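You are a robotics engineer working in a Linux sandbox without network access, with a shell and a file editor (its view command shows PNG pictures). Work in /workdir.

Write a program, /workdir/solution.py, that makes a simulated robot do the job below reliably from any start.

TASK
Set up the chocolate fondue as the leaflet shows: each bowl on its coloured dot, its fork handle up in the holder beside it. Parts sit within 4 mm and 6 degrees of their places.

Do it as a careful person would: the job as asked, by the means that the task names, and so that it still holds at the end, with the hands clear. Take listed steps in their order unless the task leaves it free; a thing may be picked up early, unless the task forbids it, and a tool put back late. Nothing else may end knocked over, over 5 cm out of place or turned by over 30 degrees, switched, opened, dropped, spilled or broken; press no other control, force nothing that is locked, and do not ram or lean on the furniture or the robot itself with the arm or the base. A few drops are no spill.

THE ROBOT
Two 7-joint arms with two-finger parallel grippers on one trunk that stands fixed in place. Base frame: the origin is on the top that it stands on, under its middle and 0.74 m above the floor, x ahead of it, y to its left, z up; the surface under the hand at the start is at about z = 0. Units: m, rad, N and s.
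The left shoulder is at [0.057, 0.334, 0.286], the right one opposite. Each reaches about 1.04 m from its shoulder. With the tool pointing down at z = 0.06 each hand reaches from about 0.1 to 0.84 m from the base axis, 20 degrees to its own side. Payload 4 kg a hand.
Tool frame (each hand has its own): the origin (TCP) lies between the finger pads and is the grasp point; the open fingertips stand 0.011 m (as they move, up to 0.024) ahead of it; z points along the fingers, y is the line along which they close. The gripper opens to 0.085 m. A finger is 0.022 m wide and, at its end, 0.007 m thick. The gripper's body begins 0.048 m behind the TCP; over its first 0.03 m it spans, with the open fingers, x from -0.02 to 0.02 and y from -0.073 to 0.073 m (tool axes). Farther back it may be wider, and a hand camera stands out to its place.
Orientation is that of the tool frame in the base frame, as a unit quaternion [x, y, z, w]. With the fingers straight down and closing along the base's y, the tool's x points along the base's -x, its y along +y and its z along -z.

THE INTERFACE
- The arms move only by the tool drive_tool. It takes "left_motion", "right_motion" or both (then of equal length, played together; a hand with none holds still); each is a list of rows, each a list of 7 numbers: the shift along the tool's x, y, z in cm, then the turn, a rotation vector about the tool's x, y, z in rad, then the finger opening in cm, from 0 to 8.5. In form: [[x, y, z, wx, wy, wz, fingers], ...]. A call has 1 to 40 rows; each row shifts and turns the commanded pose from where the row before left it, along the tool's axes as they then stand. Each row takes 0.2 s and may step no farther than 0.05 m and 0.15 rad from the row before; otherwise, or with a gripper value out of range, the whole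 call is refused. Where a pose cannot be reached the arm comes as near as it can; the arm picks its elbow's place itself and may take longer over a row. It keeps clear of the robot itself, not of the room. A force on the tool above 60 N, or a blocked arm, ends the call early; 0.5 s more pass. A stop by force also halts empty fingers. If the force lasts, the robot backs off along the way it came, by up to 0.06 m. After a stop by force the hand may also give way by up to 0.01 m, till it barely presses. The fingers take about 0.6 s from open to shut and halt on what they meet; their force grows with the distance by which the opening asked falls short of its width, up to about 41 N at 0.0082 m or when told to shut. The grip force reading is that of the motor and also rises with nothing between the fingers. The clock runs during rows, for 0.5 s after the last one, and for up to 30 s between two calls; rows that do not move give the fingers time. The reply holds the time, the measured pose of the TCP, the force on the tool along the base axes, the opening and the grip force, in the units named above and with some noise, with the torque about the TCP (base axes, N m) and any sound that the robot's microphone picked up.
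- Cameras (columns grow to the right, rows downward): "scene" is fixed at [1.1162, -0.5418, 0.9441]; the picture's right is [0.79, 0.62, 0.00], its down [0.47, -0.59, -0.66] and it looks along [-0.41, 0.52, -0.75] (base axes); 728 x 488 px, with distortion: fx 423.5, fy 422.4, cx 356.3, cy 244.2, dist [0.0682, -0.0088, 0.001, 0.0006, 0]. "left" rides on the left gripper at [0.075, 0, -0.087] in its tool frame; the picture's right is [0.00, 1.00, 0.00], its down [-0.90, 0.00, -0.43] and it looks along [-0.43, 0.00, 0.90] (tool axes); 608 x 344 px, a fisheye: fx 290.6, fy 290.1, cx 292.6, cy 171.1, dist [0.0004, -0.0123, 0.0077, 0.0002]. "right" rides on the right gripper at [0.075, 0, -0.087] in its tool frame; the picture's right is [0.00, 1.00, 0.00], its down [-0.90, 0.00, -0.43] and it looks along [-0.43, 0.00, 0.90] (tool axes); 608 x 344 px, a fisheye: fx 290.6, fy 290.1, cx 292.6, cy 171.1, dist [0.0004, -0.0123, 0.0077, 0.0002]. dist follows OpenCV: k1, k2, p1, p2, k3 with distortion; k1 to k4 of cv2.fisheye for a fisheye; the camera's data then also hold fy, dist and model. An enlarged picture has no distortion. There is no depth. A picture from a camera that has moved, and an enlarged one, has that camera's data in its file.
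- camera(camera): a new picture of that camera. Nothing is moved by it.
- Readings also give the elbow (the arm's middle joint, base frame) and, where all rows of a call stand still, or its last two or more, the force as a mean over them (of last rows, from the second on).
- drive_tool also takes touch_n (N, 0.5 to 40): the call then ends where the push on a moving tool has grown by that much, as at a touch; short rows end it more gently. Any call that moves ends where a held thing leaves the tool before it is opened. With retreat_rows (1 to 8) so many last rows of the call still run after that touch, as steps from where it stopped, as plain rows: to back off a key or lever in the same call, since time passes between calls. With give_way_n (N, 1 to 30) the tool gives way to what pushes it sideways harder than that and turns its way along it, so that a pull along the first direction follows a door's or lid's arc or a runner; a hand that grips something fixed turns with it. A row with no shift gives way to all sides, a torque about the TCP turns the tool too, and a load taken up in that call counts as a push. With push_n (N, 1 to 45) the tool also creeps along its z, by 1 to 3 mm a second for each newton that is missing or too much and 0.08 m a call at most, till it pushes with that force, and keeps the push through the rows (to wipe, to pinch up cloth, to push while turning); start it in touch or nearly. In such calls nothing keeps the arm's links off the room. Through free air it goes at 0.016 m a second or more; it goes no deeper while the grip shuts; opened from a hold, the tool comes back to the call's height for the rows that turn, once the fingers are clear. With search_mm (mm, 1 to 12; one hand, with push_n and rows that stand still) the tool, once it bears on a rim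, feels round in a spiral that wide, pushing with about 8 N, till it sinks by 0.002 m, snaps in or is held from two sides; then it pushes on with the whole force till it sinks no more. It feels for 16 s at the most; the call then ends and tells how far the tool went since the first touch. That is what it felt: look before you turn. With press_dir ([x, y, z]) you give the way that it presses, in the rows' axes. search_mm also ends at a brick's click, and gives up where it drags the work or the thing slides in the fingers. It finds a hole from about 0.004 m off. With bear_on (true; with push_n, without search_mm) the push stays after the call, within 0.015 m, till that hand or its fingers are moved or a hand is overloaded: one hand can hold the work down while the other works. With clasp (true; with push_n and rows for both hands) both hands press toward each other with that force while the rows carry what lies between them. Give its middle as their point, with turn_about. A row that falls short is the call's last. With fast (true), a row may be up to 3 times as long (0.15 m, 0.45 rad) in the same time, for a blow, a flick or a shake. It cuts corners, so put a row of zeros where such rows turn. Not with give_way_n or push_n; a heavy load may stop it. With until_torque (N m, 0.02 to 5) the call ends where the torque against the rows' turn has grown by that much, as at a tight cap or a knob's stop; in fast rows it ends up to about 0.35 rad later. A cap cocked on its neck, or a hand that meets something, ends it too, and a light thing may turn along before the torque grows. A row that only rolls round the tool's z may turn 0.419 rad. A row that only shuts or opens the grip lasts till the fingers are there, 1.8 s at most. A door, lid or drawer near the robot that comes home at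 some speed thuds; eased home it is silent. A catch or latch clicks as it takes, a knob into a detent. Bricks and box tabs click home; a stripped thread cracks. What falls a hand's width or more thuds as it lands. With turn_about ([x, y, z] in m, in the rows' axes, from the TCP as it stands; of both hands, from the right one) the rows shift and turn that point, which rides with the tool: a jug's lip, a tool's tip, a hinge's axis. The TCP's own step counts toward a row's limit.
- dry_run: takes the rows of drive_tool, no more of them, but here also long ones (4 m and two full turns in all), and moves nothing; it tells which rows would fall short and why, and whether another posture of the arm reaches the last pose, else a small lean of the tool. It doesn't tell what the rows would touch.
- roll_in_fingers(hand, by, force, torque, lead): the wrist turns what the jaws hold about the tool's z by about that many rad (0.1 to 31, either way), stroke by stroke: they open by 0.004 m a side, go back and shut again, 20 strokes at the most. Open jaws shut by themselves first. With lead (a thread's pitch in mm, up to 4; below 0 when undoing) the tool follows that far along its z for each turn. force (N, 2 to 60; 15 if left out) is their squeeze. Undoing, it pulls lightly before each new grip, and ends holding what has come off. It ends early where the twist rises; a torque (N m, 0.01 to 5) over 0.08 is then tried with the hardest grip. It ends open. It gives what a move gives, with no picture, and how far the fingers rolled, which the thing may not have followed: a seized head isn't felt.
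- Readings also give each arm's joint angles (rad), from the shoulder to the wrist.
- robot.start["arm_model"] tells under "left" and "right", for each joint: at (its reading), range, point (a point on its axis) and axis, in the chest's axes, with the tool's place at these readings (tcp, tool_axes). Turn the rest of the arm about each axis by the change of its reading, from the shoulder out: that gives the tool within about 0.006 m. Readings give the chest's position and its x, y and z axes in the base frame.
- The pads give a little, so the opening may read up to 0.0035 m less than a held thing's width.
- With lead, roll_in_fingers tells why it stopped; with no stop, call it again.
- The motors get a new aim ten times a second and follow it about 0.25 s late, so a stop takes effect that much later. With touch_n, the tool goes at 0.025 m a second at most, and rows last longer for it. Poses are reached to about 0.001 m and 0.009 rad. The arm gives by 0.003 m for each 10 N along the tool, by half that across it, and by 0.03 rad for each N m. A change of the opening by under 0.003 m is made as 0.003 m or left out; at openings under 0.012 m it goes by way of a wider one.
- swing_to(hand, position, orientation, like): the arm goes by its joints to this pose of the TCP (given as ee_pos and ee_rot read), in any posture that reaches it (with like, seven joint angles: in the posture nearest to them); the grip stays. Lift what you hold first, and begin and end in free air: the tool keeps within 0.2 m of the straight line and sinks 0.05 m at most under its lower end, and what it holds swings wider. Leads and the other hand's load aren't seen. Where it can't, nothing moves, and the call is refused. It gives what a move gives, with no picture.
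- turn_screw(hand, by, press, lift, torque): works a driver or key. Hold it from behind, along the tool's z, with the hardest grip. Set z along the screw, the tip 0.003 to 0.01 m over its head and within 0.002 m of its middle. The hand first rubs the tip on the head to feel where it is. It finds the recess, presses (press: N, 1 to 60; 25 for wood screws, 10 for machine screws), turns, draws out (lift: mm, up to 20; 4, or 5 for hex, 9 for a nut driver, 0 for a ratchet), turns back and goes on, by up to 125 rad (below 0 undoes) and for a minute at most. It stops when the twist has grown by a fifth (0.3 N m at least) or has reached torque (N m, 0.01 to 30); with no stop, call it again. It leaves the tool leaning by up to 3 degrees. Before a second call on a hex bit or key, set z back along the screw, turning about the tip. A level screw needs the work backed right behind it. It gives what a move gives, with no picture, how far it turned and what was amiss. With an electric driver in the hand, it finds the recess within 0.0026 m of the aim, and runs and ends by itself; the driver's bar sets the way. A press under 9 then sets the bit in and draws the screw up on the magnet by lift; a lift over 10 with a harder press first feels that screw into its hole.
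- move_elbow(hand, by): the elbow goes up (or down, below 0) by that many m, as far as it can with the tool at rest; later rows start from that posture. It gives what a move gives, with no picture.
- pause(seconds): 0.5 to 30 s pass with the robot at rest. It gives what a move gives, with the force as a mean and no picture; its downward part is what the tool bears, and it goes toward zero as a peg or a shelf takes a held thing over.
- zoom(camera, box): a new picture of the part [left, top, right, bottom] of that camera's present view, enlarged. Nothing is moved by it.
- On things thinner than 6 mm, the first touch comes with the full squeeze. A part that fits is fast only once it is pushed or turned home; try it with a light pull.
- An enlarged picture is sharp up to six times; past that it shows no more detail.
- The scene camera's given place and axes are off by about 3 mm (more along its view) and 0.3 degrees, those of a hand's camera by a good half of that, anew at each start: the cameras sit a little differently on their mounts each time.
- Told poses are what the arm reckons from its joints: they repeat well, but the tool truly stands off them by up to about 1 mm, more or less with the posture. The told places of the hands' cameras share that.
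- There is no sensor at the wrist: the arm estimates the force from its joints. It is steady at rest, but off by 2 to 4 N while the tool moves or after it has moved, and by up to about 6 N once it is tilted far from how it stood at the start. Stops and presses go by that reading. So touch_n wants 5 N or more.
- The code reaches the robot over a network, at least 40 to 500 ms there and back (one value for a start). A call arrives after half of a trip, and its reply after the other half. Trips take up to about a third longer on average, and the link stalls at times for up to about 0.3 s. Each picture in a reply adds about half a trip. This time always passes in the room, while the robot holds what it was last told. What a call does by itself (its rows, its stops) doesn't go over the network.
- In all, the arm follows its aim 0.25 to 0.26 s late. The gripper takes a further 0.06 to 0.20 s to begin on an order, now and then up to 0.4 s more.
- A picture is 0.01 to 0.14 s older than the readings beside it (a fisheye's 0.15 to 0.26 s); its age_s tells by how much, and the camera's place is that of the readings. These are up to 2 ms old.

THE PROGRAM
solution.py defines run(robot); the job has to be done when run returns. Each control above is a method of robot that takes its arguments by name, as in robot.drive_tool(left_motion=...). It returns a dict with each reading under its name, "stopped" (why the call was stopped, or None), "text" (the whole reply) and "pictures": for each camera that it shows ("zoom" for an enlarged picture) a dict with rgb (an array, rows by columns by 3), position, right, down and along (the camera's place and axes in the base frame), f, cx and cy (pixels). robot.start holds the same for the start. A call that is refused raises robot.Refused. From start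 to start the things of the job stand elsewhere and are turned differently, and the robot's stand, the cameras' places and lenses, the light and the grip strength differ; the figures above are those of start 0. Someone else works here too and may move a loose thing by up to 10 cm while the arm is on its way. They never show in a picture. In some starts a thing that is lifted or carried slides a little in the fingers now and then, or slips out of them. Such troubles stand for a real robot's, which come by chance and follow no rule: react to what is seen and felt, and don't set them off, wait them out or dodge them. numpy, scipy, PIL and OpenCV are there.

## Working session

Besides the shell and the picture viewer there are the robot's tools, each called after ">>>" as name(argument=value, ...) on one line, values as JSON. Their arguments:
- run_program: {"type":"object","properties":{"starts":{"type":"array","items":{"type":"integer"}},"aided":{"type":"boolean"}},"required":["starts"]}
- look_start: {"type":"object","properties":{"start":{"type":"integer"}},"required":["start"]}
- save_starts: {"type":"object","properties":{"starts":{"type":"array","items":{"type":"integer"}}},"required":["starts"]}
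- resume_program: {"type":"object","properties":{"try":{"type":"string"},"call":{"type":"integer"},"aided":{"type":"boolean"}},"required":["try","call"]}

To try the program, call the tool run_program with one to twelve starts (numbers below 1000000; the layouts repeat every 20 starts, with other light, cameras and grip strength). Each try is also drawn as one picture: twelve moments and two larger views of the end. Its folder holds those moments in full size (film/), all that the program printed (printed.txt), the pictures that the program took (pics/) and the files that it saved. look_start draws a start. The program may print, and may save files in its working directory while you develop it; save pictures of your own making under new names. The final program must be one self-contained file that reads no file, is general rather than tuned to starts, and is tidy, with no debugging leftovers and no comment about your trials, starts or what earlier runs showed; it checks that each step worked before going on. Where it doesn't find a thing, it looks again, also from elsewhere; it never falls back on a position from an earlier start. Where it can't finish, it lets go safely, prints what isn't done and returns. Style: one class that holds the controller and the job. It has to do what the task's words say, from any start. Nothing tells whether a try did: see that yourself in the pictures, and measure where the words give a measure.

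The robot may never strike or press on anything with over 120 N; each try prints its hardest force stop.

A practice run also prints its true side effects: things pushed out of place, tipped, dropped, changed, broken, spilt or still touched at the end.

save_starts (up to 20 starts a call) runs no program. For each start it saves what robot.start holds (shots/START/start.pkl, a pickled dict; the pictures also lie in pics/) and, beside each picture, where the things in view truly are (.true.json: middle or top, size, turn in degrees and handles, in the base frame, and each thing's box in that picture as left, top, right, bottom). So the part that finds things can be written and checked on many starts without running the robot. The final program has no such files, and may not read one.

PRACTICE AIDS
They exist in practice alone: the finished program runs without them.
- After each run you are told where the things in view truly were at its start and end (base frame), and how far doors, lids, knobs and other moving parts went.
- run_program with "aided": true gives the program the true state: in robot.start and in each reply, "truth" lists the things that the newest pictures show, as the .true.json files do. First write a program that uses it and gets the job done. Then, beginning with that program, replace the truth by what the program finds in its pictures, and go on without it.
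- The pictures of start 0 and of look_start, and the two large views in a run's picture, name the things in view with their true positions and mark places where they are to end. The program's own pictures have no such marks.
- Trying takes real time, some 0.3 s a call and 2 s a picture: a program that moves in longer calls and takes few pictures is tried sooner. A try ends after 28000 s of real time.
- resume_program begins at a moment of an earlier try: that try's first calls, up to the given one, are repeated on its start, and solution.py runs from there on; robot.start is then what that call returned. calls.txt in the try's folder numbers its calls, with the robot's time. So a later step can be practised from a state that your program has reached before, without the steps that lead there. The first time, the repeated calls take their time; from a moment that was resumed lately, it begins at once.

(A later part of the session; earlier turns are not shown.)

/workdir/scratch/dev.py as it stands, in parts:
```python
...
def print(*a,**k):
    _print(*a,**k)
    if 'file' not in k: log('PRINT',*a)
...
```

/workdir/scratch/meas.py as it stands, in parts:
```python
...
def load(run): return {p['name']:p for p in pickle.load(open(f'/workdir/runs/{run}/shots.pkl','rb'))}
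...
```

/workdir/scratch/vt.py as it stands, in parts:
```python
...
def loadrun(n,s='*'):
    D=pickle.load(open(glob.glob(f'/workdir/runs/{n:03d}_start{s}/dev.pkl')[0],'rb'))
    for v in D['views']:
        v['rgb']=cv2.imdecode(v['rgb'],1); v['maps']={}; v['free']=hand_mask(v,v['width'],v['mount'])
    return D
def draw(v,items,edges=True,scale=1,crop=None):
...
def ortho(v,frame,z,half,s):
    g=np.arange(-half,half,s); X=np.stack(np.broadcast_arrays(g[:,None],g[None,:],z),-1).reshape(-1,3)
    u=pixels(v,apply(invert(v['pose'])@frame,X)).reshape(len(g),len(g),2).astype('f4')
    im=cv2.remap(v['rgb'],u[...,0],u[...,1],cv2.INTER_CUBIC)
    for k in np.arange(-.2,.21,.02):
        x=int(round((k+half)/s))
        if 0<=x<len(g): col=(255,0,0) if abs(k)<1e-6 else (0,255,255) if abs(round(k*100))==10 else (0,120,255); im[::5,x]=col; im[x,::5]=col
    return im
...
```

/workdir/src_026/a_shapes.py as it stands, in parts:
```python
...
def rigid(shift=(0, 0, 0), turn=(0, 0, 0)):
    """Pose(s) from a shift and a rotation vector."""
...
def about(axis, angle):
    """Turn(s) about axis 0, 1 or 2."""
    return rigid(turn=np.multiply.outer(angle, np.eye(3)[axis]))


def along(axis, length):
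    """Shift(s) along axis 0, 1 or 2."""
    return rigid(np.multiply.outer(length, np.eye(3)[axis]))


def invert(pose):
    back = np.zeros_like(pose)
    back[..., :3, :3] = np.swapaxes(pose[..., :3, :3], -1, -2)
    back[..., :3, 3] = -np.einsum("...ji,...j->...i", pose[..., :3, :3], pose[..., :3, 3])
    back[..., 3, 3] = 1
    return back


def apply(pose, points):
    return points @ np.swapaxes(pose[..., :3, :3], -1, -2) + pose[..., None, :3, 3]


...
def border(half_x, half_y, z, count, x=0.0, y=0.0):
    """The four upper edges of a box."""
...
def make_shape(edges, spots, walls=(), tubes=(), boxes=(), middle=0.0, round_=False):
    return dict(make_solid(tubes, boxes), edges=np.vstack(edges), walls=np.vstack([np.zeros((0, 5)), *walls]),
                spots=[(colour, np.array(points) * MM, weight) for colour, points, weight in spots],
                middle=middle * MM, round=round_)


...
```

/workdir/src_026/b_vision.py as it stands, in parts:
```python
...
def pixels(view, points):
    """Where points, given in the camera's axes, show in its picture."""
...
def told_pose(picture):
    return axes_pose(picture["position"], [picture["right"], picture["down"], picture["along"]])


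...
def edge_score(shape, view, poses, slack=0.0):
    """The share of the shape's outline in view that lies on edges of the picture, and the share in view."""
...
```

```bash
cd /workdir && cat scratch/kin.py scratch/dev.py scratch/vt.py scratch/t3.py scratch/sub.py scratch/lg.sh
```

```text
"""kinematic dry harness: python3 kin.py START [v]"""
import sys,json,pickle,time
exec(''.join(open(f'/workdir/src/{n}.py').read() for n in ['a_shapes','b_vision','c_body','d_parts','e_job']))
def layout(n):
    T=json.load(open(f'/workdir/shots/{n}/pics/000_scene.true.json'))['things']; P={}; k=0
    for t in T:
        nm=t['name']; c=np.array(t['centre']); yaw=np.radians(t['yaw']-90); z=t['foot_top_z'][0]
        if 'board' in nm: P['board']=rigid([*c[:2],0],[0,0,yaw])
        elif 'leg' in nm: k+=1; P[f'leg {k}']=rigid([*c[:2],z]); ly=yaw
        elif 'tealight' in nm: P['tealight']=rigid([*c[:2],z])
        elif 'ring' in nm: P['ring']=rigid([*c[:2],z],[0,0,yaw])@along(0,0.0073)
        elif 'fondue pot' in nm: P['pot']=rigid([*c[:2],z])
        elif 'bowl' in nm: P[nm.split()[0]+' bowl']=rigid([*c[:2],z])
        elif 'fork' in nm: P[nm.split()[0]+' fork']=rigid(c,[0,0,yaw])@about(1,np.pi/2)@along(2,-0.0855); fy=yaw
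    P['pot tray']=rigid([*np.mean([P[f'leg {i}'][:2,3] for i in (1,2,3)],0),0],[0,0,ly])@rigid([-.0775,-.059,0])
    P['fork tray']=rigid([*np.mean([P[f][:2,3] for f in FORKS],0),0],[0,0,fy])@rigid([.088,.066,0])
    return P
import os; TIPS=int(os.environ.get("TIPS",0))
class R:
    class Refused(Exception): pass
class Kin(Fondue):
    def __init__(s,n,verbose=False):
        r=R(); r.start=pickle.load(open(f'/workdir/shots/{n}/start.pkl','rb')); super().__init__(r); s.true=layout(n); s.rows=0; s.v=verbose; s.notes=[]; s.carried={}
        for h in HANDS: s.tool[h]=forward(s.arm[h],s.angles[h][None])[0][0]
    def log(s,*a):
        if s.v: print(*a)
    def drive(s,hand,path,**o):
        name=s.held[hand]; stop=None; t0=s.tool[hand]
        if name and o.get('touch_n'):
            floor=(s.place_of(name)[0] if length((path[-1]@s.grasp[name])[:2,3]-s.place_of(name)[0][:2,3])<.01 else s.source[name])[2,3]
            low=(path@s.grasp[name])[:,2,3]<floor
            if low.any(): i=np.argmax(low); path=path[:i+1].copy(); path[-1,2,3]+=floor-(path[-1]@s.grasp[name])[2,3]; stop='touch'
        tr=follow(s.arm[hand],s.angles[hand],path,0.0); s.rows+=len(path)+3
        if tr is None: s.notes.append(f'CANNOT FOLLOW {hand} {name} {np.round(path[-1][:3,3],3)} {np.round(s.angles[hand],2)}'); tr=[s.angles[hand]]
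        s.angles[hand]=tr[-1]; s.tool[hand]=path[-1]
        s.width[hand]=s.opening[hand] if not name else PARTS[name]['width']
        if s.gripping and s.opening[hand]==PARTS[s.gripping]['squeeze']: s.width[hand]=PARTS[s.gripping]['width']
        st=apart(np.concatenate([t0[None],path[:-1]]),path)
        if st[0].max()>.05 or st[1].max()>.15: s.notes.append(f'STEP {st[0].max():.3f} {st[1].max():.3f}')
        if name and len(path)==1 and path[0][2,3]<t0[2,3]-.001: s.tool[hand]=t0
        if name: s.true[name]=s.held_pose(hand); s.carried[name]=max(s.carried.get(name,0),(path@s.grasp[name])[:,2,3].max())
        if len(path)>8: s.log('   drive',hand,len(path),np.round(path[-1][:3,3],3),np.round(tr[-1],1))
        return stop
    gripping=None
    def take(s,name):
        s.gripping=name; s.log('PICK',name)
        try: return super().take(name)
        finally: s.gripping=None
    def raise_elbow(s,hand):
        if abs(s.angles[hand][2])<=.5: return
        arm=s.arm[hand]; q=s.angles[hand].copy()
        for _ in range(150):
            tool,pts,ax=(p[0] for p in forward(arm,q[None])); J=np.c_[np.cross(ax,tool[:3,3]-pts),.3*ax]; n=np.linalg.svd(J.T)[2][-1]
            dz=sum(n[j]*np.cross(ax[j],pts[3]-pts[j])[2] for j in range(3))
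            if abs(dz)<.01: break
            t=follow(arm,q+.02*np.sign(dz)*n,s.tool[hand][None])
            if t is None: break
            q=t[-1]
        s.angles[hand]=q; s.rows+=10; s.log('   elbow',hand,np.round(q,1))
    def picture(s,hand,point=None,radius=None): return dict(hand=hand,pose=s.tool[hand]@s.mount[hand])
    def measure(s,name,views,guess,spread,pivot=None): return dict(pose=s.true[name],edge=.9,paint=.9,shown=.9,score=1.3)
    def spot(s,name,views,point,astray=True):
        if abs(middle_of(SHAPES[name],s.true[name])-point)[:2].max()>.22: return False
        if name=='board': s.move_board(s.true[name])
        s.pose[name]=s.true[name]; s.missed.discard(name); return True
    def route(s,hand,goal,room=ROOM,most_strain=1.0):
        r=super().route(hand,goal,room,most_strain)
        if r is not None and room==ROOM and most_strain>1: s.notes.append(f'strained {hand} {s.held[hand]} {s.gripping}')
        if r is not None and room<ROOM: s.notes.append(f'tight {hand} {s.held[hand]} {s.gripping}')
        return r
    def take_way(s,hand,goals):
        r=super().take_way(hand,goals)
        if r is None: s.notes.append(f'noway {hand} {s.held[hand]} {len(goals)}')
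        return r
    def tip(s,name):
        a=s.random.uniform(0,6.3); P=s.place_of(name)[0]; s.true[name]=P@about(2,a)@along(0,-.002)@about(1,.122) if s.rightings[name]<TIPS else P
    def stand_fork(s,hand,name,goal):
        super().stand_fork(hand,name,goal); s.tip(name); s.hands+='%d'%round(np.degrees(np.arctan2(*goal[1::-1,2])))
    def right_fork(s,name):
        s.log('RIGHT',name); h=super().right_fork(name); s.tip(name); s.hands+=h[0].upper(); return h
    def clearance(s,hand,poses,width=None,without=None): return super().clearance(hand,poses,width,without)
    def plan_pick(s,hand,name,room,most):
        r=super().plan_pick(hand,name,room,most)
        if r and most>4: s.notes.append(f'costly {hand} {name} {r[1]}')
        return r
    def put(s,hand,name):
        s.log('PUT',hand,name); s.hands=getattr(s,'hands','')+hand[0]; return super().put(hand,name)
def fit_mount(views,boards): return boards[0],np.eye(4)
def one(n,v=False):
    import io,contextlib
    t=time.time(); k=Kin(n,v); out=io.StringIO()
    with contextlib.redirect_stdout(sys.stdout if v else out): k.work()
    return f"{n} board {np.round(k.true['board'][:2,3],2)} {k.hands} sim {k.rows*.2:.0f}s cpu {time.time()-t:.0f}s top {[int(z*1000) for z in k.carried.values()]} {[l for l in out.getvalue().strip().splitlines() if "t stand in" not in l][-4:]} {k.notes[:8]}"
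if __name__=='__main__':
    if len(sys.argv)>1: print(one(int(sys.argv[1]),len(sys.argv)>2))
    else:
        from multiprocessing import Pool
        for r in Pool().imap(one,[23,28]+[n for n in range(20) if n not in (3,8)]): print(r,flush=True)
import pickle, time, traceback, copy
STOP_AFTER=None; ONLY=None
LOG=open('log.txt','w'); VIEWS=[]; MEAS=[]; TRUTH={}; NOW=[0]; CALLS=[0]; T0=time.time()
def log(*a): print('%6.1f #%d'%(NOW[0],CALLS[0]),*a,file=LOG,flush=True)
def r_(x,n=1): return np.round(np.asarray(x,float),n).tolist()
class Spy:
    def __init__(s,r): s.r=r; s.start=r.start; s.Refused=r.Refused
    def __getattr__(s,k):
        def f(**kw):
            CALLS[0]+=1
            try: rep=getattr(s.r,k)(**kw)
            except s.r.Refused as e: log('REFUSED',k,str(e)[:200]); CALLS[0]-=0; raise
            NOW[0]=rep.get('time_s',NOW[0])
            if rep.get('truth'): TRUTH['last']=rep['truth']
            if rep.get('stopped'): log('   stopped:',rep['stopped'][:110])
            for l in rep['text'].split('\n'):
                if any(w in l for w in ('sound','heard','thud','short','microphone')): log('   TEXT',l[:200])
            s.last=rep; return rep
        return f
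def truth_err(name,pose):
    key={'board':'fondue board','tealight':'tealight','ring':'pot ring','pot':'fondue pot'}.get(name) or ('black leg' if 'leg' in name else name.replace(' bowl',' dip bowl').replace(' fork',' fondue fork'))
    sh=SHAPES[name]; c=apply(pose,((sh['low']+sh['high'])/2)[None])[0]
    ts=[t for t in TRUTH.get('last',[]) if key in t['name']]
    if not ts: return ''
    t=min(ts,key=lambda t:length(np.array(t['centre'])-c)); return 'err%s tilt %s'%(r_((c-t['centre'])*1000),t['tilt'])
def wrapm(name,after=None,before=None):
    f=getattr(Fondue,name)
    def g(self,*a,**k):
        if before: before(self,*a,**k)
        t=time.process_time(); r=f(self,*a,**k)
        if after: after(self,r,time.process_time()-t,*a,**k)
        return r
    setattr(Fondue,name,g)
def _pic(self,v,dt,hand,*a,**k):
    v['id']=len(VIEWS); d={k:x for k,x in v.items() if k not in('maps','free')}; d.update(width=self.width[hand],mount=self.mount[hand],tool=dict(self.tool),truth=TRUTH.get('last'),call=CALLS[0]); VIEWS.append(d)
wrapm('picture',_pic)
def _meas(self,r,dt,name,views,guess,spread,pivot=None):
    d=invert(guess)@r['pose']; MEAS.append(dict(name=name,views=[v['id'] for v in views],guess=guess,spread=spread,pivot=pivot,result=r,pose=dict(self.pose)))
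    log('  m%d'%(len(MEAS)-1),name,[v['id'] for v in views],'e%.2f p%.2f s%.2f'%(r['edge'],r['paint'],r['shown']),'d',r_((r['pose'][:3,3]-guess[:3,3])*1000),r_(np.degrees(turn_of(r['pose']@invert(guess)))),truth_err(name,r['pose']))
wrapm('measure',_meas)
wrapm('spot',lambda self,r,dt,name,*a,**k: log(' spot',name,r,'%.1fs'%dt,r and r_(self.pose[name][:3,3]*1000)))
wrapm('calibrate',lambda self,r,dt,h: log('calib',h,r_((invert(self.told_mount[h])@self.mount[h])[:3,3]*1000,2),r_(np.degrees(turn_of(invert(self.told_mount[h])@self.mount[h])),2),r_(self.pose['board'][:3,3]*1000),r_(np.degrees(turn_of(self.pose['board'])),2)))
def _drive(self,r,dt,h,path,**k):
    e=path[-1]@invert(self.tool[h]); log('   drive',h[0],len(path),k or '',r_(self.tool[h][:3,3]*1000,0),'err',r_((self.tool[h][:3,3]-path[-1][:3,3])*1000),'%.3f'%length(turn_of(e)),'w%.1f'%(self.width[h]*1000),'F',self.robot.last[h+'_contact_force'],r_(self.angles[h]) if len(path)>14 and not k else '')
wrapm('drive',_drive)
wrapm('raise_elbow',lambda self,r,dt,h: log('   elbow',h,r_(self.angles[h],2)))
wrapm('plan_pick',lambda self,r,dt,h,n,room,most: log(' plan',h,n,room,most,'%.1fs'%dt,r and r[:2]))
for _n in ('install','find','put','check','take','set_down','stand_fork','right_fork','review'): wrapm(_n,None,(lambda _n: lambda self,*a: log(_n.upper(),*[x for x in a if isinstance(x,str)]))(_n))
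wrapm('is_placed',lambda self,r,dt,n: self.misfit(n)[0]<.02 and log(' placed',n,r,'%.1fmm %.1fdeg'%(self.misfit(n)[0]*1000,np.degrees(self.misfit(n)[1])),true_fit(n,self)))
def true_fit(name,job):
    key={'tealight':'tealight','ring':'pot ring','pot':'fondue pot'}.get(name) or ('black leg' if 'leg' in name else name.replace(' bowl',' dip bowl').replace(' fork',' fondue fork'))
    c=apply(job.place_of(name)[0],np.array([[0,0,SHAPES[name]['high'][2]/2]]))[0]
    ts=[t for t in TRUTH.get('last',[]) if key in t['name']]
    if not ts: return ''
    t=min(ts,key=lambda t:length(np.array(t['centre'])-c)); return 'TRUE %.1fmm %sdeg'%(1000*length(t['centre']-c),t['tilt'])
_print=print
def print(*a,**k):
    _print(*a,**k)
    if 'file' not in k: log('PRINT',*a)
def run(robot):
    job=Fondue(Spy(robot))
    try:
        if STOP_AFTER=='ready': job.get_ready()
        else:
            if ONLY:
                for n in list(PARTS):
                    if not any(o in n for o in ONLY): PARTS[n]['needs']=['never']
            job.work()
    except Exception: print(traceback.format_exc()[-900:])
    finally:
        for v in VIEWS: v['rgb']=cv2.imencode('.png',v['rgb'])[1]
        pickle.dump(dict(views=VIEWS,meas=MEAS,pose=job.pose),open('dev.pkl','wb')); log('real',time.time()-T0,'cpu',time.process_time())
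import sys,time,pickle,glob; sys.path.insert(0,'/workdir/scratch')
from meas import sheet
exec(''.join(open(f'/workdir/src/{n}.py').read() for n in ['a_shapes','b_vision','c_body','d_parts','e_job']))
def loadrun(n,s='*'):
    D=pickle.load(open(glob.glob(f'/workdir/runs/{n:03d}_start{s}/dev.pkl')[0],'rb'))
    for v in D['views']:
        v['rgb']=cv2.imdecode(v['rgb'],1); v['maps']={}; v['free']=hand_mask(v,v['width'],v['mount'])
    return D
def draw(v,items,edges=True,scale=1,crop=None):
    im=v['rgb'].copy(); im[~v['free']]=im[~v['free']]//2+np.array([0,0,70],'u1')
    if scale!=1: im=cv2.resize(im,None,fx=scale,fy=scale,interpolation=cv2.INTER_AREA if scale<1 else cv2.INTER_CUBIC)
    if edges:
        d=(edges_of(v)[0].data[:,:2]+.5)*scale-.5; d=np.clip(np.rint(d).astype(int),0,np.array(im.shape[1::-1])-1); im[d[:,1],d[:,0]]=(255,255,255)
    for sh,pose in items:
        _,u,a,s,f=outline(sh,v,(invert(v['pose'])@pose)[None])
        for q in u[0][f[0]]:
            if abs(q).max()<3000: cv2.circle(im,tuple(np.rint((q+.5)*scale-.5).astype(int)),1,(255,0,255),-1)
    if crop: im=im[int(crop[1]*scale):int(crop[3]*scale),int(crop[0]*scale):int(crop[2]*scale)]
    return im
def show(n,r,frame=np.eye(4)):
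    P=invert(frame)@r['pose']; print(n,np.round(P[:3,3]*1000,2),np.round(np.degrees(turn_of(P)),2),'e%.2f p%.2f s%.2f'%(r['edge'],r['paint'],r['shown']))
def mshow(D,ids,out='/workdir/scratch/a.png',cols=3,edges=False,scale=1):
    ims=[]
    for i in ids:
        m=D['meas'][i]
        for k in m['views']: ims.append(draw(D['views'][k],[(SHAPES[m['name']],m['result']['pose'])],edges,scale))
    sheet(ims,out,min(cols,len(ims)))
def ortho(v,frame,z,half,s):
    g=np.arange(-half,half,s); X=np.stack(np.broadcast_arrays(g[:,None],g[None,:],z),-1).reshape(-1,3)
    u=pixels(v,apply(invert(v['pose'])@frame,X)).reshape(len(g),len(g),2).astype('f4')
    im=cv2.remap(v['rgb'],u[...,0],u[...,1],cv2.INTER_CUBIC)
    for k in np.arange(-.2,.21,.02):
        x=int(round((k+half)/s))
        if 0<=x<len(g): col=(255,0,0) if abs(k)<1e-6 else (0,255,255) if abs(round(k*100))==10 else (0,120,255); im[::5,x]=col; im[x,::5]=col
    return im
def dims(pairs,build,A,B,top=5,sig=.5):
    """pairs: (view,pose); build(a,b)->shape rows"""
    S=np.zeros((len(A),len(B)))
    for i,a in enumerate(A):
        for j,b in enumerate(B):
            rows=build(a,b); sh=make_shape(edges=[rows] if rows.shape[1]==12 else [np.zeros((0,12))],walls=[rows] if rows.shape[1]==5 else [],spots=[],tubes=[(0,0,0,1,0,1)])
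            tot=n=0
            for v,p in pairs:
                _,u,ang,sc,f=outline(sh,v,(invert(v['pose'])@p)[None]); ok=cells(v,u)[2]&f
                if not ok.any(): continue
                t=edges_of(v)[0]; q=t.data[t.query(edge_key(u[ok],ang[ok]))[1]]; nrm=np.stack([np.cos(ang[ok]),np.sin(ang[ok])],-1)
                off=((q[:,:2]-u[ok])*nrm).sum(1); good=(length(q[:,:2]-u[ok])<2.5)&(length(q[:,2:]-edge_key(u[ok],ang[ok])[:,2:])<2.5)
                tot+=(np.exp(-.5*(off/sig)**2)*good).sum(); n+=ok.sum()
            S[i,j]=tot/max(n,1)
    from scipy.ndimage import maximum_filter
    m=(S==maximum_filter(S,5)); idx=np.argwhere(m); idx=idx[np.argsort(-S[m])][:top]
    return [(round(float(A[i]),2),round(float(B[j]),2),round(S[i,j],2)) for i,j in idx]
from vt import *
SLOPE=about(1,np.radians(54))
SH=make_shape(edges=[border(163.5,210,0,16,-163.5)],spots=[("cream",[(x,y,0) for x in (-320,-8) for y in (-200,-100,0,100,200)],1)],boxes=[(-163.5,0,-3,163.5,210,3)])
ims=[]
for r,s,(lx,ly,la) in ((26,19,(.341,-.085,88)),(26,18,(.322,.083,100)),(27,28,(.253,.276,42)),(27,144,(.254,-.052,87))):
    D=loadrun(r,s);V=[v for v in D['views'] if len(v['rgb'])==344]; F=rigid([lx,ly,0],[0,0,np.radians(la-90)])@along(0,.0965)@SLOPE
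    for i in (0,1,-1): ims.append(draw(V[i],[(SH,F)],False))
h=ims[0].shape[0]
o=np.vstack([np.hstack(ims[i:i+3]) for i in range(0,12,3)]); cv2.imwrite('a.png',o[...,::-1])
def sub(f,*prs):
    f='/workdir/src/'+f+'.py' if '/' not in f else f
    s=open(f).read()
    for a,b in zip(prs[::2],prs[1::2]):
        assert s.count(a)==1,(s.count(a),a)
        s=s.replace(a,b)
    open(f,'w').write(s)
def between(f,a,b,new):
    f='/workdir/src/'+f+'.py'; s=open(f).read(); i=s.index(a); j=s.index(b,i+1) if b else len(s); open(f,'w').write(s[:i]+new+s[j:])
for d in "$@"; do echo "== $d"; grep -h "PRINT\|placed\|FIND\|SET_DOWN\|REFUSED\|real\|TEXT\|left the tool" runs/$d/log.txt | cut -c1-130; done
Run 026 (19,6,18 aided): 3/3 fine, forks truly 1.6-3.4 mm (my measure ~0.5 mm higher). Tries may run in parallel (3 in 15 min).
Run 027 unaided: 100,122,144,165 OK; 23 and 28 (layouts 3, 8: whole table turned -45 deg, pot tray close to the robot) FAILED ("no room to grip" tealight/ring, leg 2 missed socket).
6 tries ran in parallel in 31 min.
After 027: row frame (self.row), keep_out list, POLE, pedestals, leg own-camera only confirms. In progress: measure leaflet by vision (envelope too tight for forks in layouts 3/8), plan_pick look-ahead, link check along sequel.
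```

```bash
cd /workdir/scratch && ls ../runs | tail -20 && python3 - <<'E'
import json
for n in list(range(20))+[23,28,43,48]:
    try: T=json.load(open(f'/workdir/shots/{n}/pics/000_scene.true.json'))['things']
    except Exception as e: continue
    print(n,[(t['name'][:28],t['centre'],t['size'],t['yaw']) for t in T if 'leaflet' in t['name'] or 'card' in t['name'] or 'sheet' in t['name']],[(t['centre'],t['yaw']) for t in T if 'board' in t['name']])
E
python3 t3.py
```

```text
017_start1
018_start1
019_start11
019_start2
020_start1
021_start1
022_start1
023_start1
024_start1
025_start14
025_start7
026_start18
026_start19
026_start6
027_start100
027_start122
027_start144
027_start165
027_start23
027_start28
0 [('fondue set leaflet', [0.297, -0.069, 0.133], [0.42, 0.193, 0.265], 93.0)] [([0.55, -0.007, 0.032], 94.0)]
1 [('fondue set leaflet', [0.204, -0.058, 0.133], [0.42, 0.193, 0.265], 90.0)] [([0.48, -0.01, 0.032], 90.0)]
2 [('fondue set leaflet', [0.261, 0.028, 0.133], [0.42, 0.193, 0.265], 84.0)] [([0.505, 0.036, 0.032], 88.0)]
4 [('fondue set leaflet', [0.254, -0.052, 0.133], [0.42, 0.193, 0.265], 87.0)] [([0.5, 0.045, 0.032], 85.0)]
5 [] [([0.469, -0.003, 0.032], 86.0)]
6 [] [([0.456, -0.003, 0.032], 86.0)]
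7 [] [([0.529, 0.039, 0.032], 92.0)]
9 [('fondue set leaflet', [0.3, -0.098, 0.133], [0.42, 0.193, 0.265], 88.0)] [([0.578, -0.001, 0.032], 92.0)]
10 [] [([0.471, -0.012, 0.032], 89.0)]
11 [('fondue set leaflet', [0.295, -0.011, 0.133], [0.42, 0.193, 0.265], 101.0)] [([0.566, -0.006, 0.032], 89.0)]
12 [] [([0.48, -0.01, 0.032], 90.0)]
13 [('fondue set leaflet', [0.304, -0.085, 0.133], [0.42, 0.193, 0.265], 91.0)] [([0.58, -0.01, 0.032], 90.0)]
14 [] [([0.4, 0.033, 0.032], 90.0)]
15 [('fondue set leaflet', [0.295, -0.06, 0.133], [0.42, 0.193, 0.265], 99.0)] [([0.58, -0.01, 0.032], 90.0)]
16 [] [([0.48, -0.014, 0.032], 91.0)]
17 [('fondue set leaflet', [0.264, -0.022, 0.133], [0.42, 0.193, 0.265], 99.0)] [([0.508, 0.04, 0.032], 89.0)]
18 [('fondue set leaflet', [0.322, 0.083, 0.133], [0.42, 0.193, 0.265], 100.0)] [([0.58, -0.01, 0.032], 90.0)]
19 [('fondue set leaflet', [0.341, -0.085, 0.133], [0.42, 0.193, 0.265], 88.0)] [([0.579, -0.009, 0.032], -98.0)]
23 [] [([0.403, 0.078, 0.032], 45.0)]
28 [('fondue set leaflet', [0.253, 0.276, 0.133], [0.42, 0.193, 0.265], 42.0)] [([0.398, 0.09, 0.032], 46.0)]
43 [('fondue set leaflet', [0.219, 0.246, 0.133], [0.42, 0.193, 0.265], 48.0)] [([0.403, 0.078, 0.032], 45.0)]
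48 [('fondue set leaflet', [0.253, 0.279, 0.133], [0.42, 0.193, 0.265], 41.0)] [([0.398, 0.09, 0.032], 46.0)]
```

View /workdir/scratch/a.png

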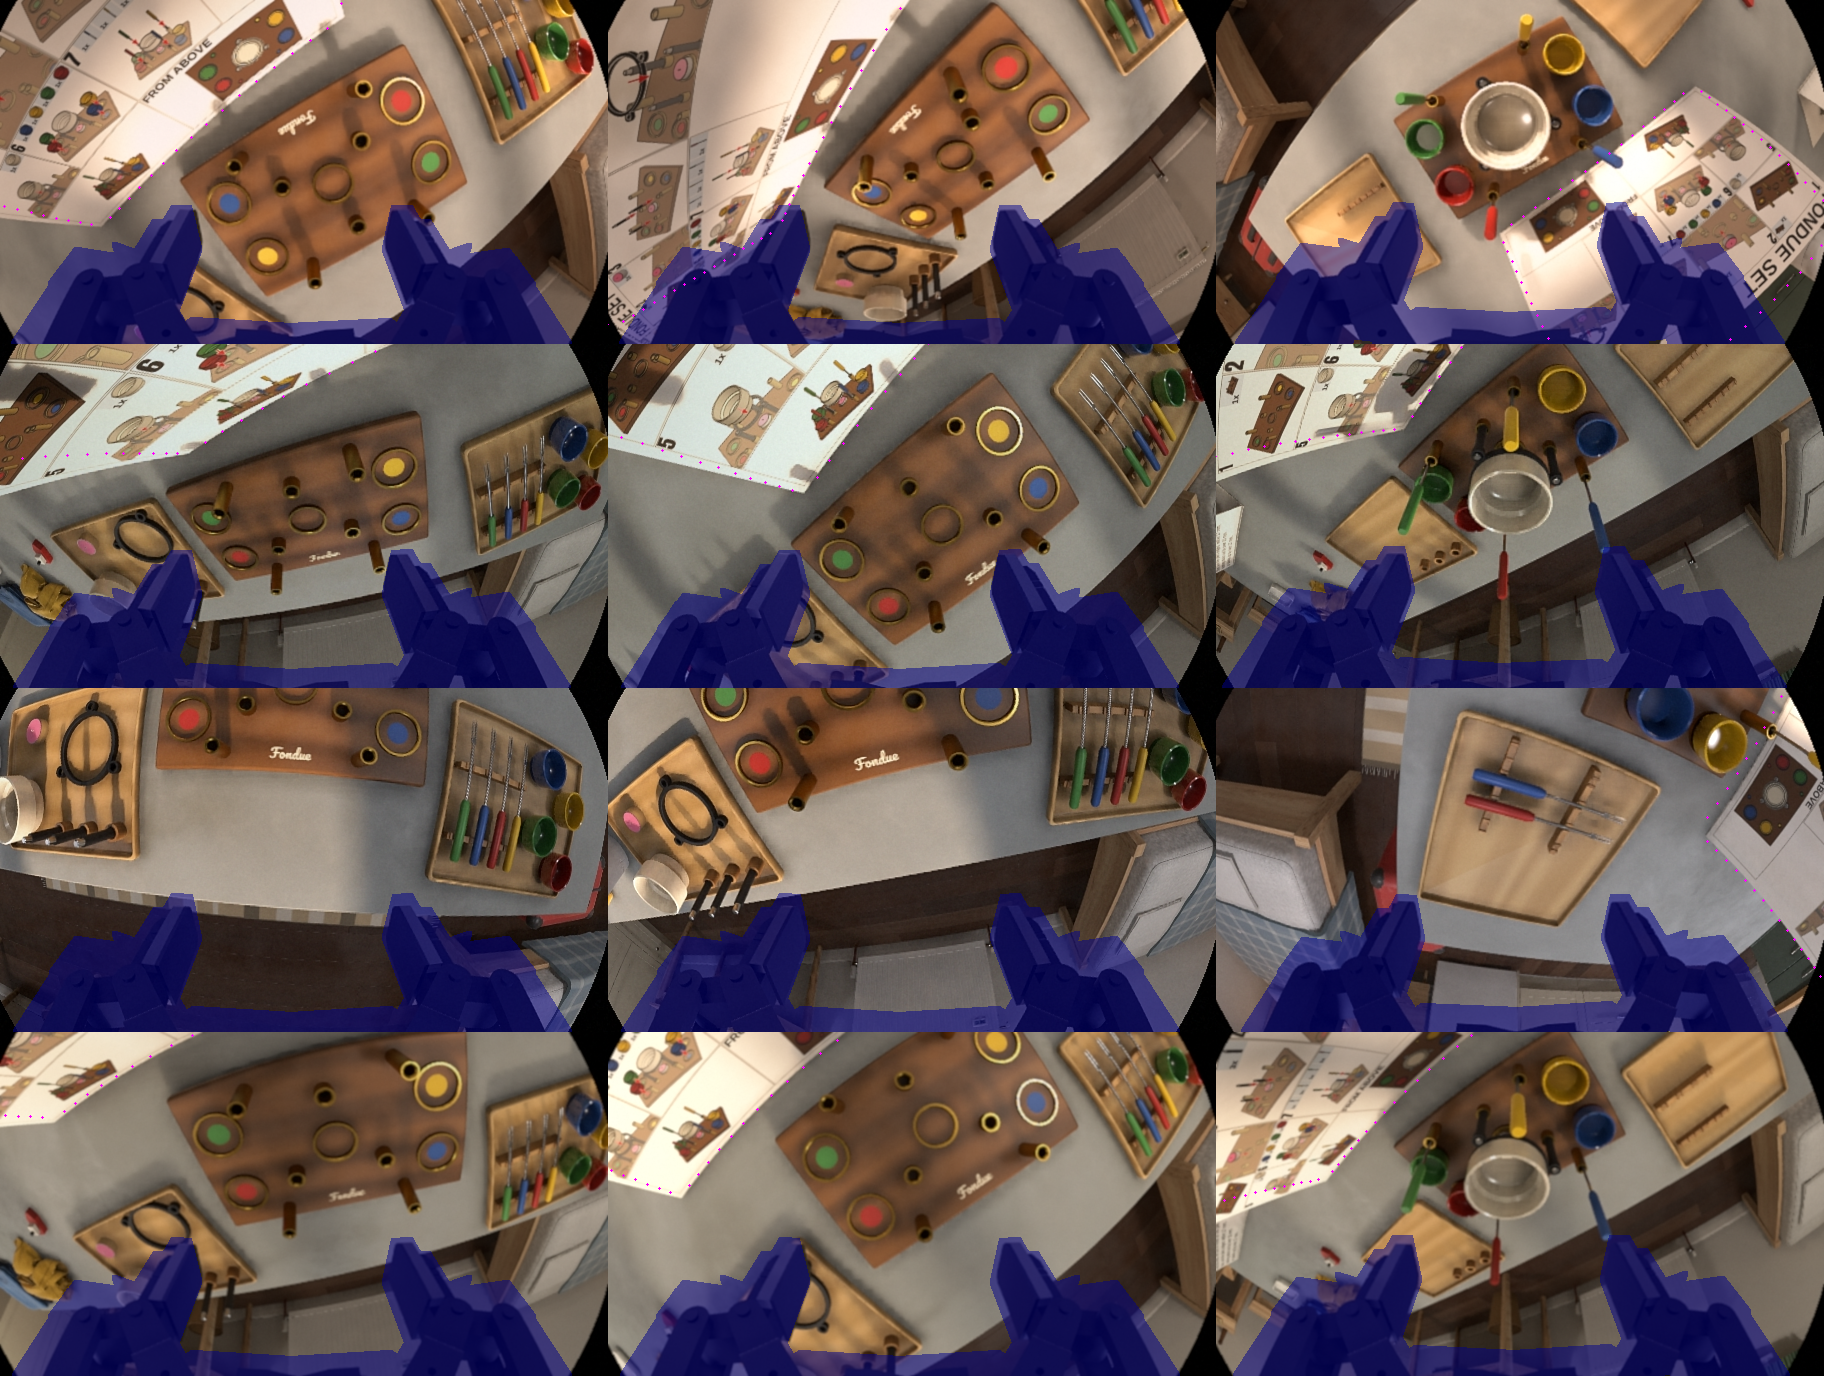

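```bash
cd /workdir/scratch && cat > t4.py <<'E'
from vt import *
import json
ims=[]
for n in (18,11,28,19):
    st=pickle.load(open(f'/workdir/shots/{n}/start.pkl','rb')); p=st['pictures']['scene']
    t=[t for t in json.load(open(f'/workdir/shots/{n}/pics/000_scene.true.json'))['things'] if 'leaflet' in t['name']][0]
    v=dict(p,pose=told_pose(p),maps={},blur=.7,free=np.ones(p['rgb'].shape[:2],bool))
    items=[]
    for L,lean in ((327,54),(297,63)):
        SH=make_shape(edges=[border(L/2,210,0,16,-L/2)],spots=[],boxes=[(-163.5,0,-3,163.5,210,3)])
        items.append((SH,rigid([*t['centre'][:2],0],[0,0,np.radians(t['yaw']-90)])@along(0,.0965)@about(1,np.radians(lean))))
    im=draw(v,items,False,2)
    c=pixels(v,apply(invert(v['pose']),np.array([t['centre']])))[0]*2
    x,y=int(max(c[0]-350,0)),int(max(c[1]-250,0)); ims.append(im[y:y+500,x:x+700])
o=np.vstack([np.hstack(ims[i:i+2]) for i in (0,2)]); cv2.imwrite('a.png',o[...,::-1])
E
python3 t4.py
```

```text
(no output)
```

View /workdir/scratch/a.png

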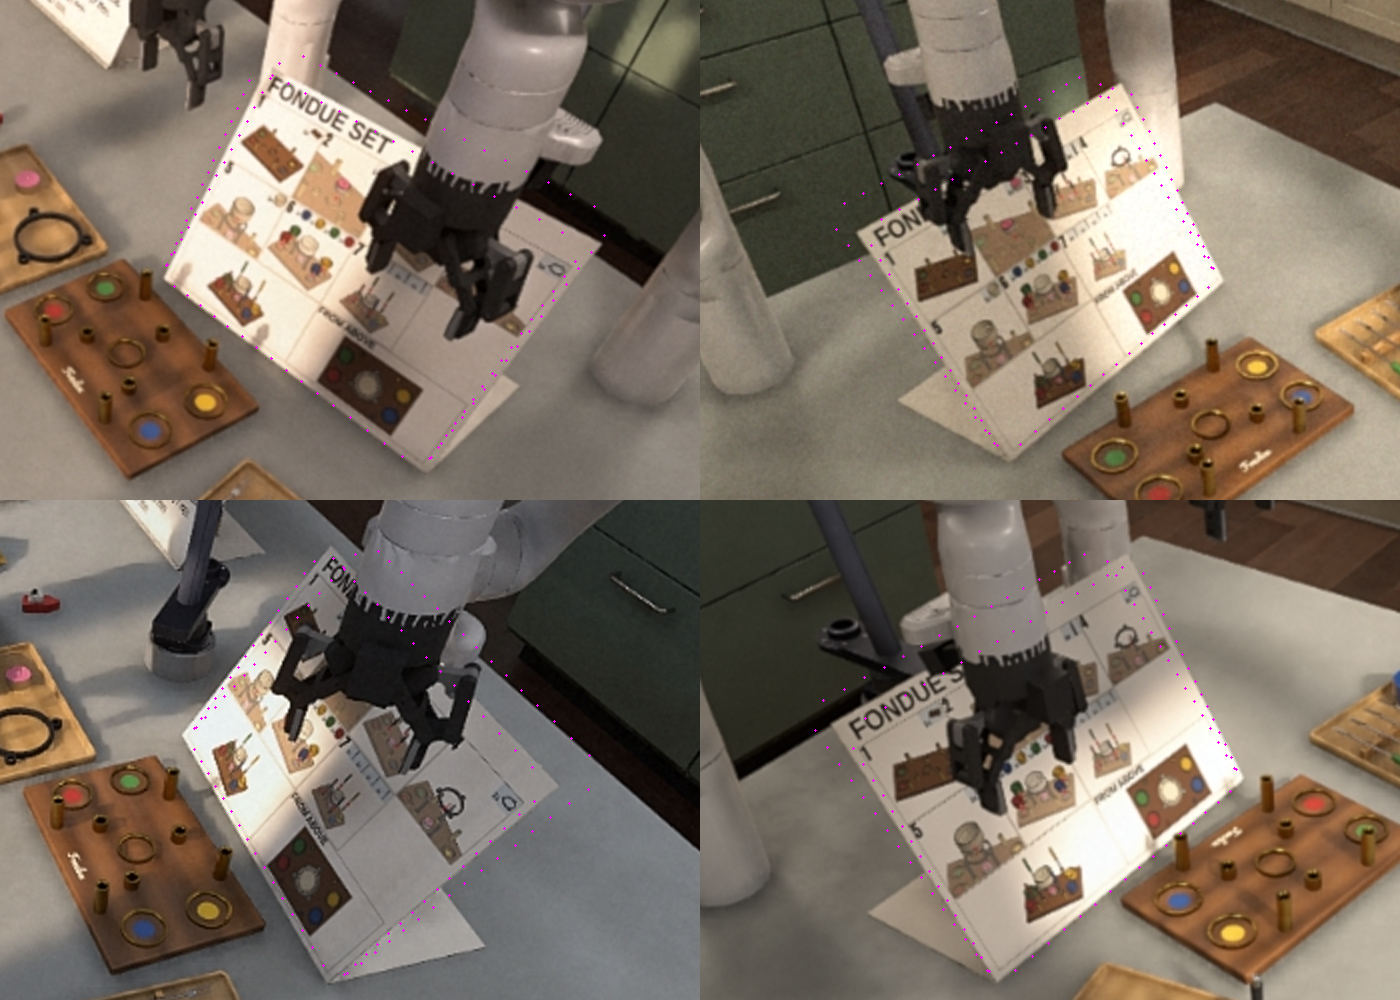

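```bash
cd /workdir/scratch && cat > t5.py <<'E'
from vt import *
import json
pairs=[]
for r,s,(lx,ly,la) in ((26,19,(.341,-.085,88)),(26,18,(.322,.083,100))):
    D=loadrun(r,s);V=[v for v in D['views'] if len(v['rgb'])==344]
    pairs+=[(v,rigid([lx,ly,0],[0,0,np.radians(la-90)])) for v in V]
for n in (0,1,2,4,9,11,13,15,17,18,19,28,43,48):
    st=pickle.load(open(f'/workdir/shots/{n}/start.pkl','rb'))
    t=[t for t in json.load(open(f'/workdir/shots/{n}/pics/000_scene.true.json'))['things'] if 'leaflet' in t['name']][0]
    for c in ('scene','left','right'):
        p=st['pictures'][c]
        pairs.append((dict(p,pose=told_pose(p),maps={},blur=.7,free=np.ones(p['rgb'].shape[:2],bool)),rigid([*t['centre'][:2],0],[0,0,np.radians(t['yaw']-90)])))
res=[]
for L in (290,297,305,312):
  for lean in (58,60,62,64,66):
    for foot in (.0965,.1,.104):
      for w in (210,214):
        SH=make_shape(edges=[border(L/2,w,0,16,-L/2)],spots=[],boxes=[(-163.5,0,-3,163.5,210,3)])
        tot=n=0
        for v,P in pairs:
            e,s=edge_score(SH,v,(P@along(0,foot)@about(1,np.radians(lean)))[None],.003); tot+=e[0]*s[0]; n+=s[0]
        res.append((round(tot/n,3),L,lean,foot,w))
for r in sorted(res)[::-1][:10]: print(r)
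E
python3 t5.py
```

```text
(np.float64(0.722), 305, 60, 0.0965, 210)
(np.float64(0.719), 305, 62, 0.0965, 210)
(np.float64(0.715), 297, 60, 0.0965, 210)
(np.float64(0.709), 312, 62, 0.0965, 210)
(np.float64(0.705), 312, 60, 0.0965, 210)
(np.float64(0.703), 297, 62, 0.0965, 210)
(np.float64(0.695), 290, 60, 0.0965, 210)
(np.float64(0.694), 290, 62, 0.0965, 210)
(np.float64(0.671), 305, 58, 0.0965, 210)
(np.float64(0.668), 297, 58, 0.0965, 210)
```

```bash
cd /workdir/scratch && sed -i 's/for L in (290,297,305,312)/for L in (299,301,303,305,307)/; s/for lean in (58,60,62,64,66)/for lean in (60,60.5,61,61.5,62)/; s/for foot in (.0965,.1,.104)/for foot in (.095,.0965,.098)/; s/for w in (210,214)/for w in (210,)/; s/,.003); tot/,.0015); tot/' t5.py && python3 t5.py
```

```text
(np.float64(0.678), 305, 60.5, 0.0965, 210)
(np.float64(0.675), 307, 60.5, 0.0965, 210)
(np.float64(0.675), 303, 60.5, 0.0965, 210)
(np.float64(0.674), 305, 61, 0.095, 210)
(np.float64(0.673), 301, 60.5, 0.0965, 210)
(np.float64(0.672), 305, 61.5, 0.095, 210)
(np.float64(0.671), 307, 61, 0.0965, 210)
(np.float64(0.671), 305, 61, 0.0965, 210)
(np.float64(0.671), 303, 61, 0.095, 210)
(np.float64(0.67), 307, 61.5, 0.095, 210)
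```

```bash
cd /workdir/scratch && cat > t6.py <<'E'
from vt import *
import json
ims=[]
for n in (0,2,9,11,13,15,18,19,28):
    st=pickle.load(open(f'/workdir/shots/{n}/start.pkl','rb'))
    t=[t for t in json.load(open(f'/workdir/shots/{n}/pics/000_scene.true.json'))['things'] if 'leaflet' in t['name']][0]
    p=st['pictures']['scene']; v=dict(p,pose=told_pose(p))
    F=rigid([*t['centre'][:2],0],[0,0,np.radians(t['yaw']-90)])@along(0,.0965)@about(1,np.radians(60.5))@along(0,-.1525)
    ims.append(ortho(v,F,0,.22,.001)[50:-50])
o=np.vstack([np.hstack(ims[i:i+3]) for i in (0,3,6)]); cv2.imwrite('a.png',o[...,::-1])
E
python3 t6.py
```

```text
(no output)
```

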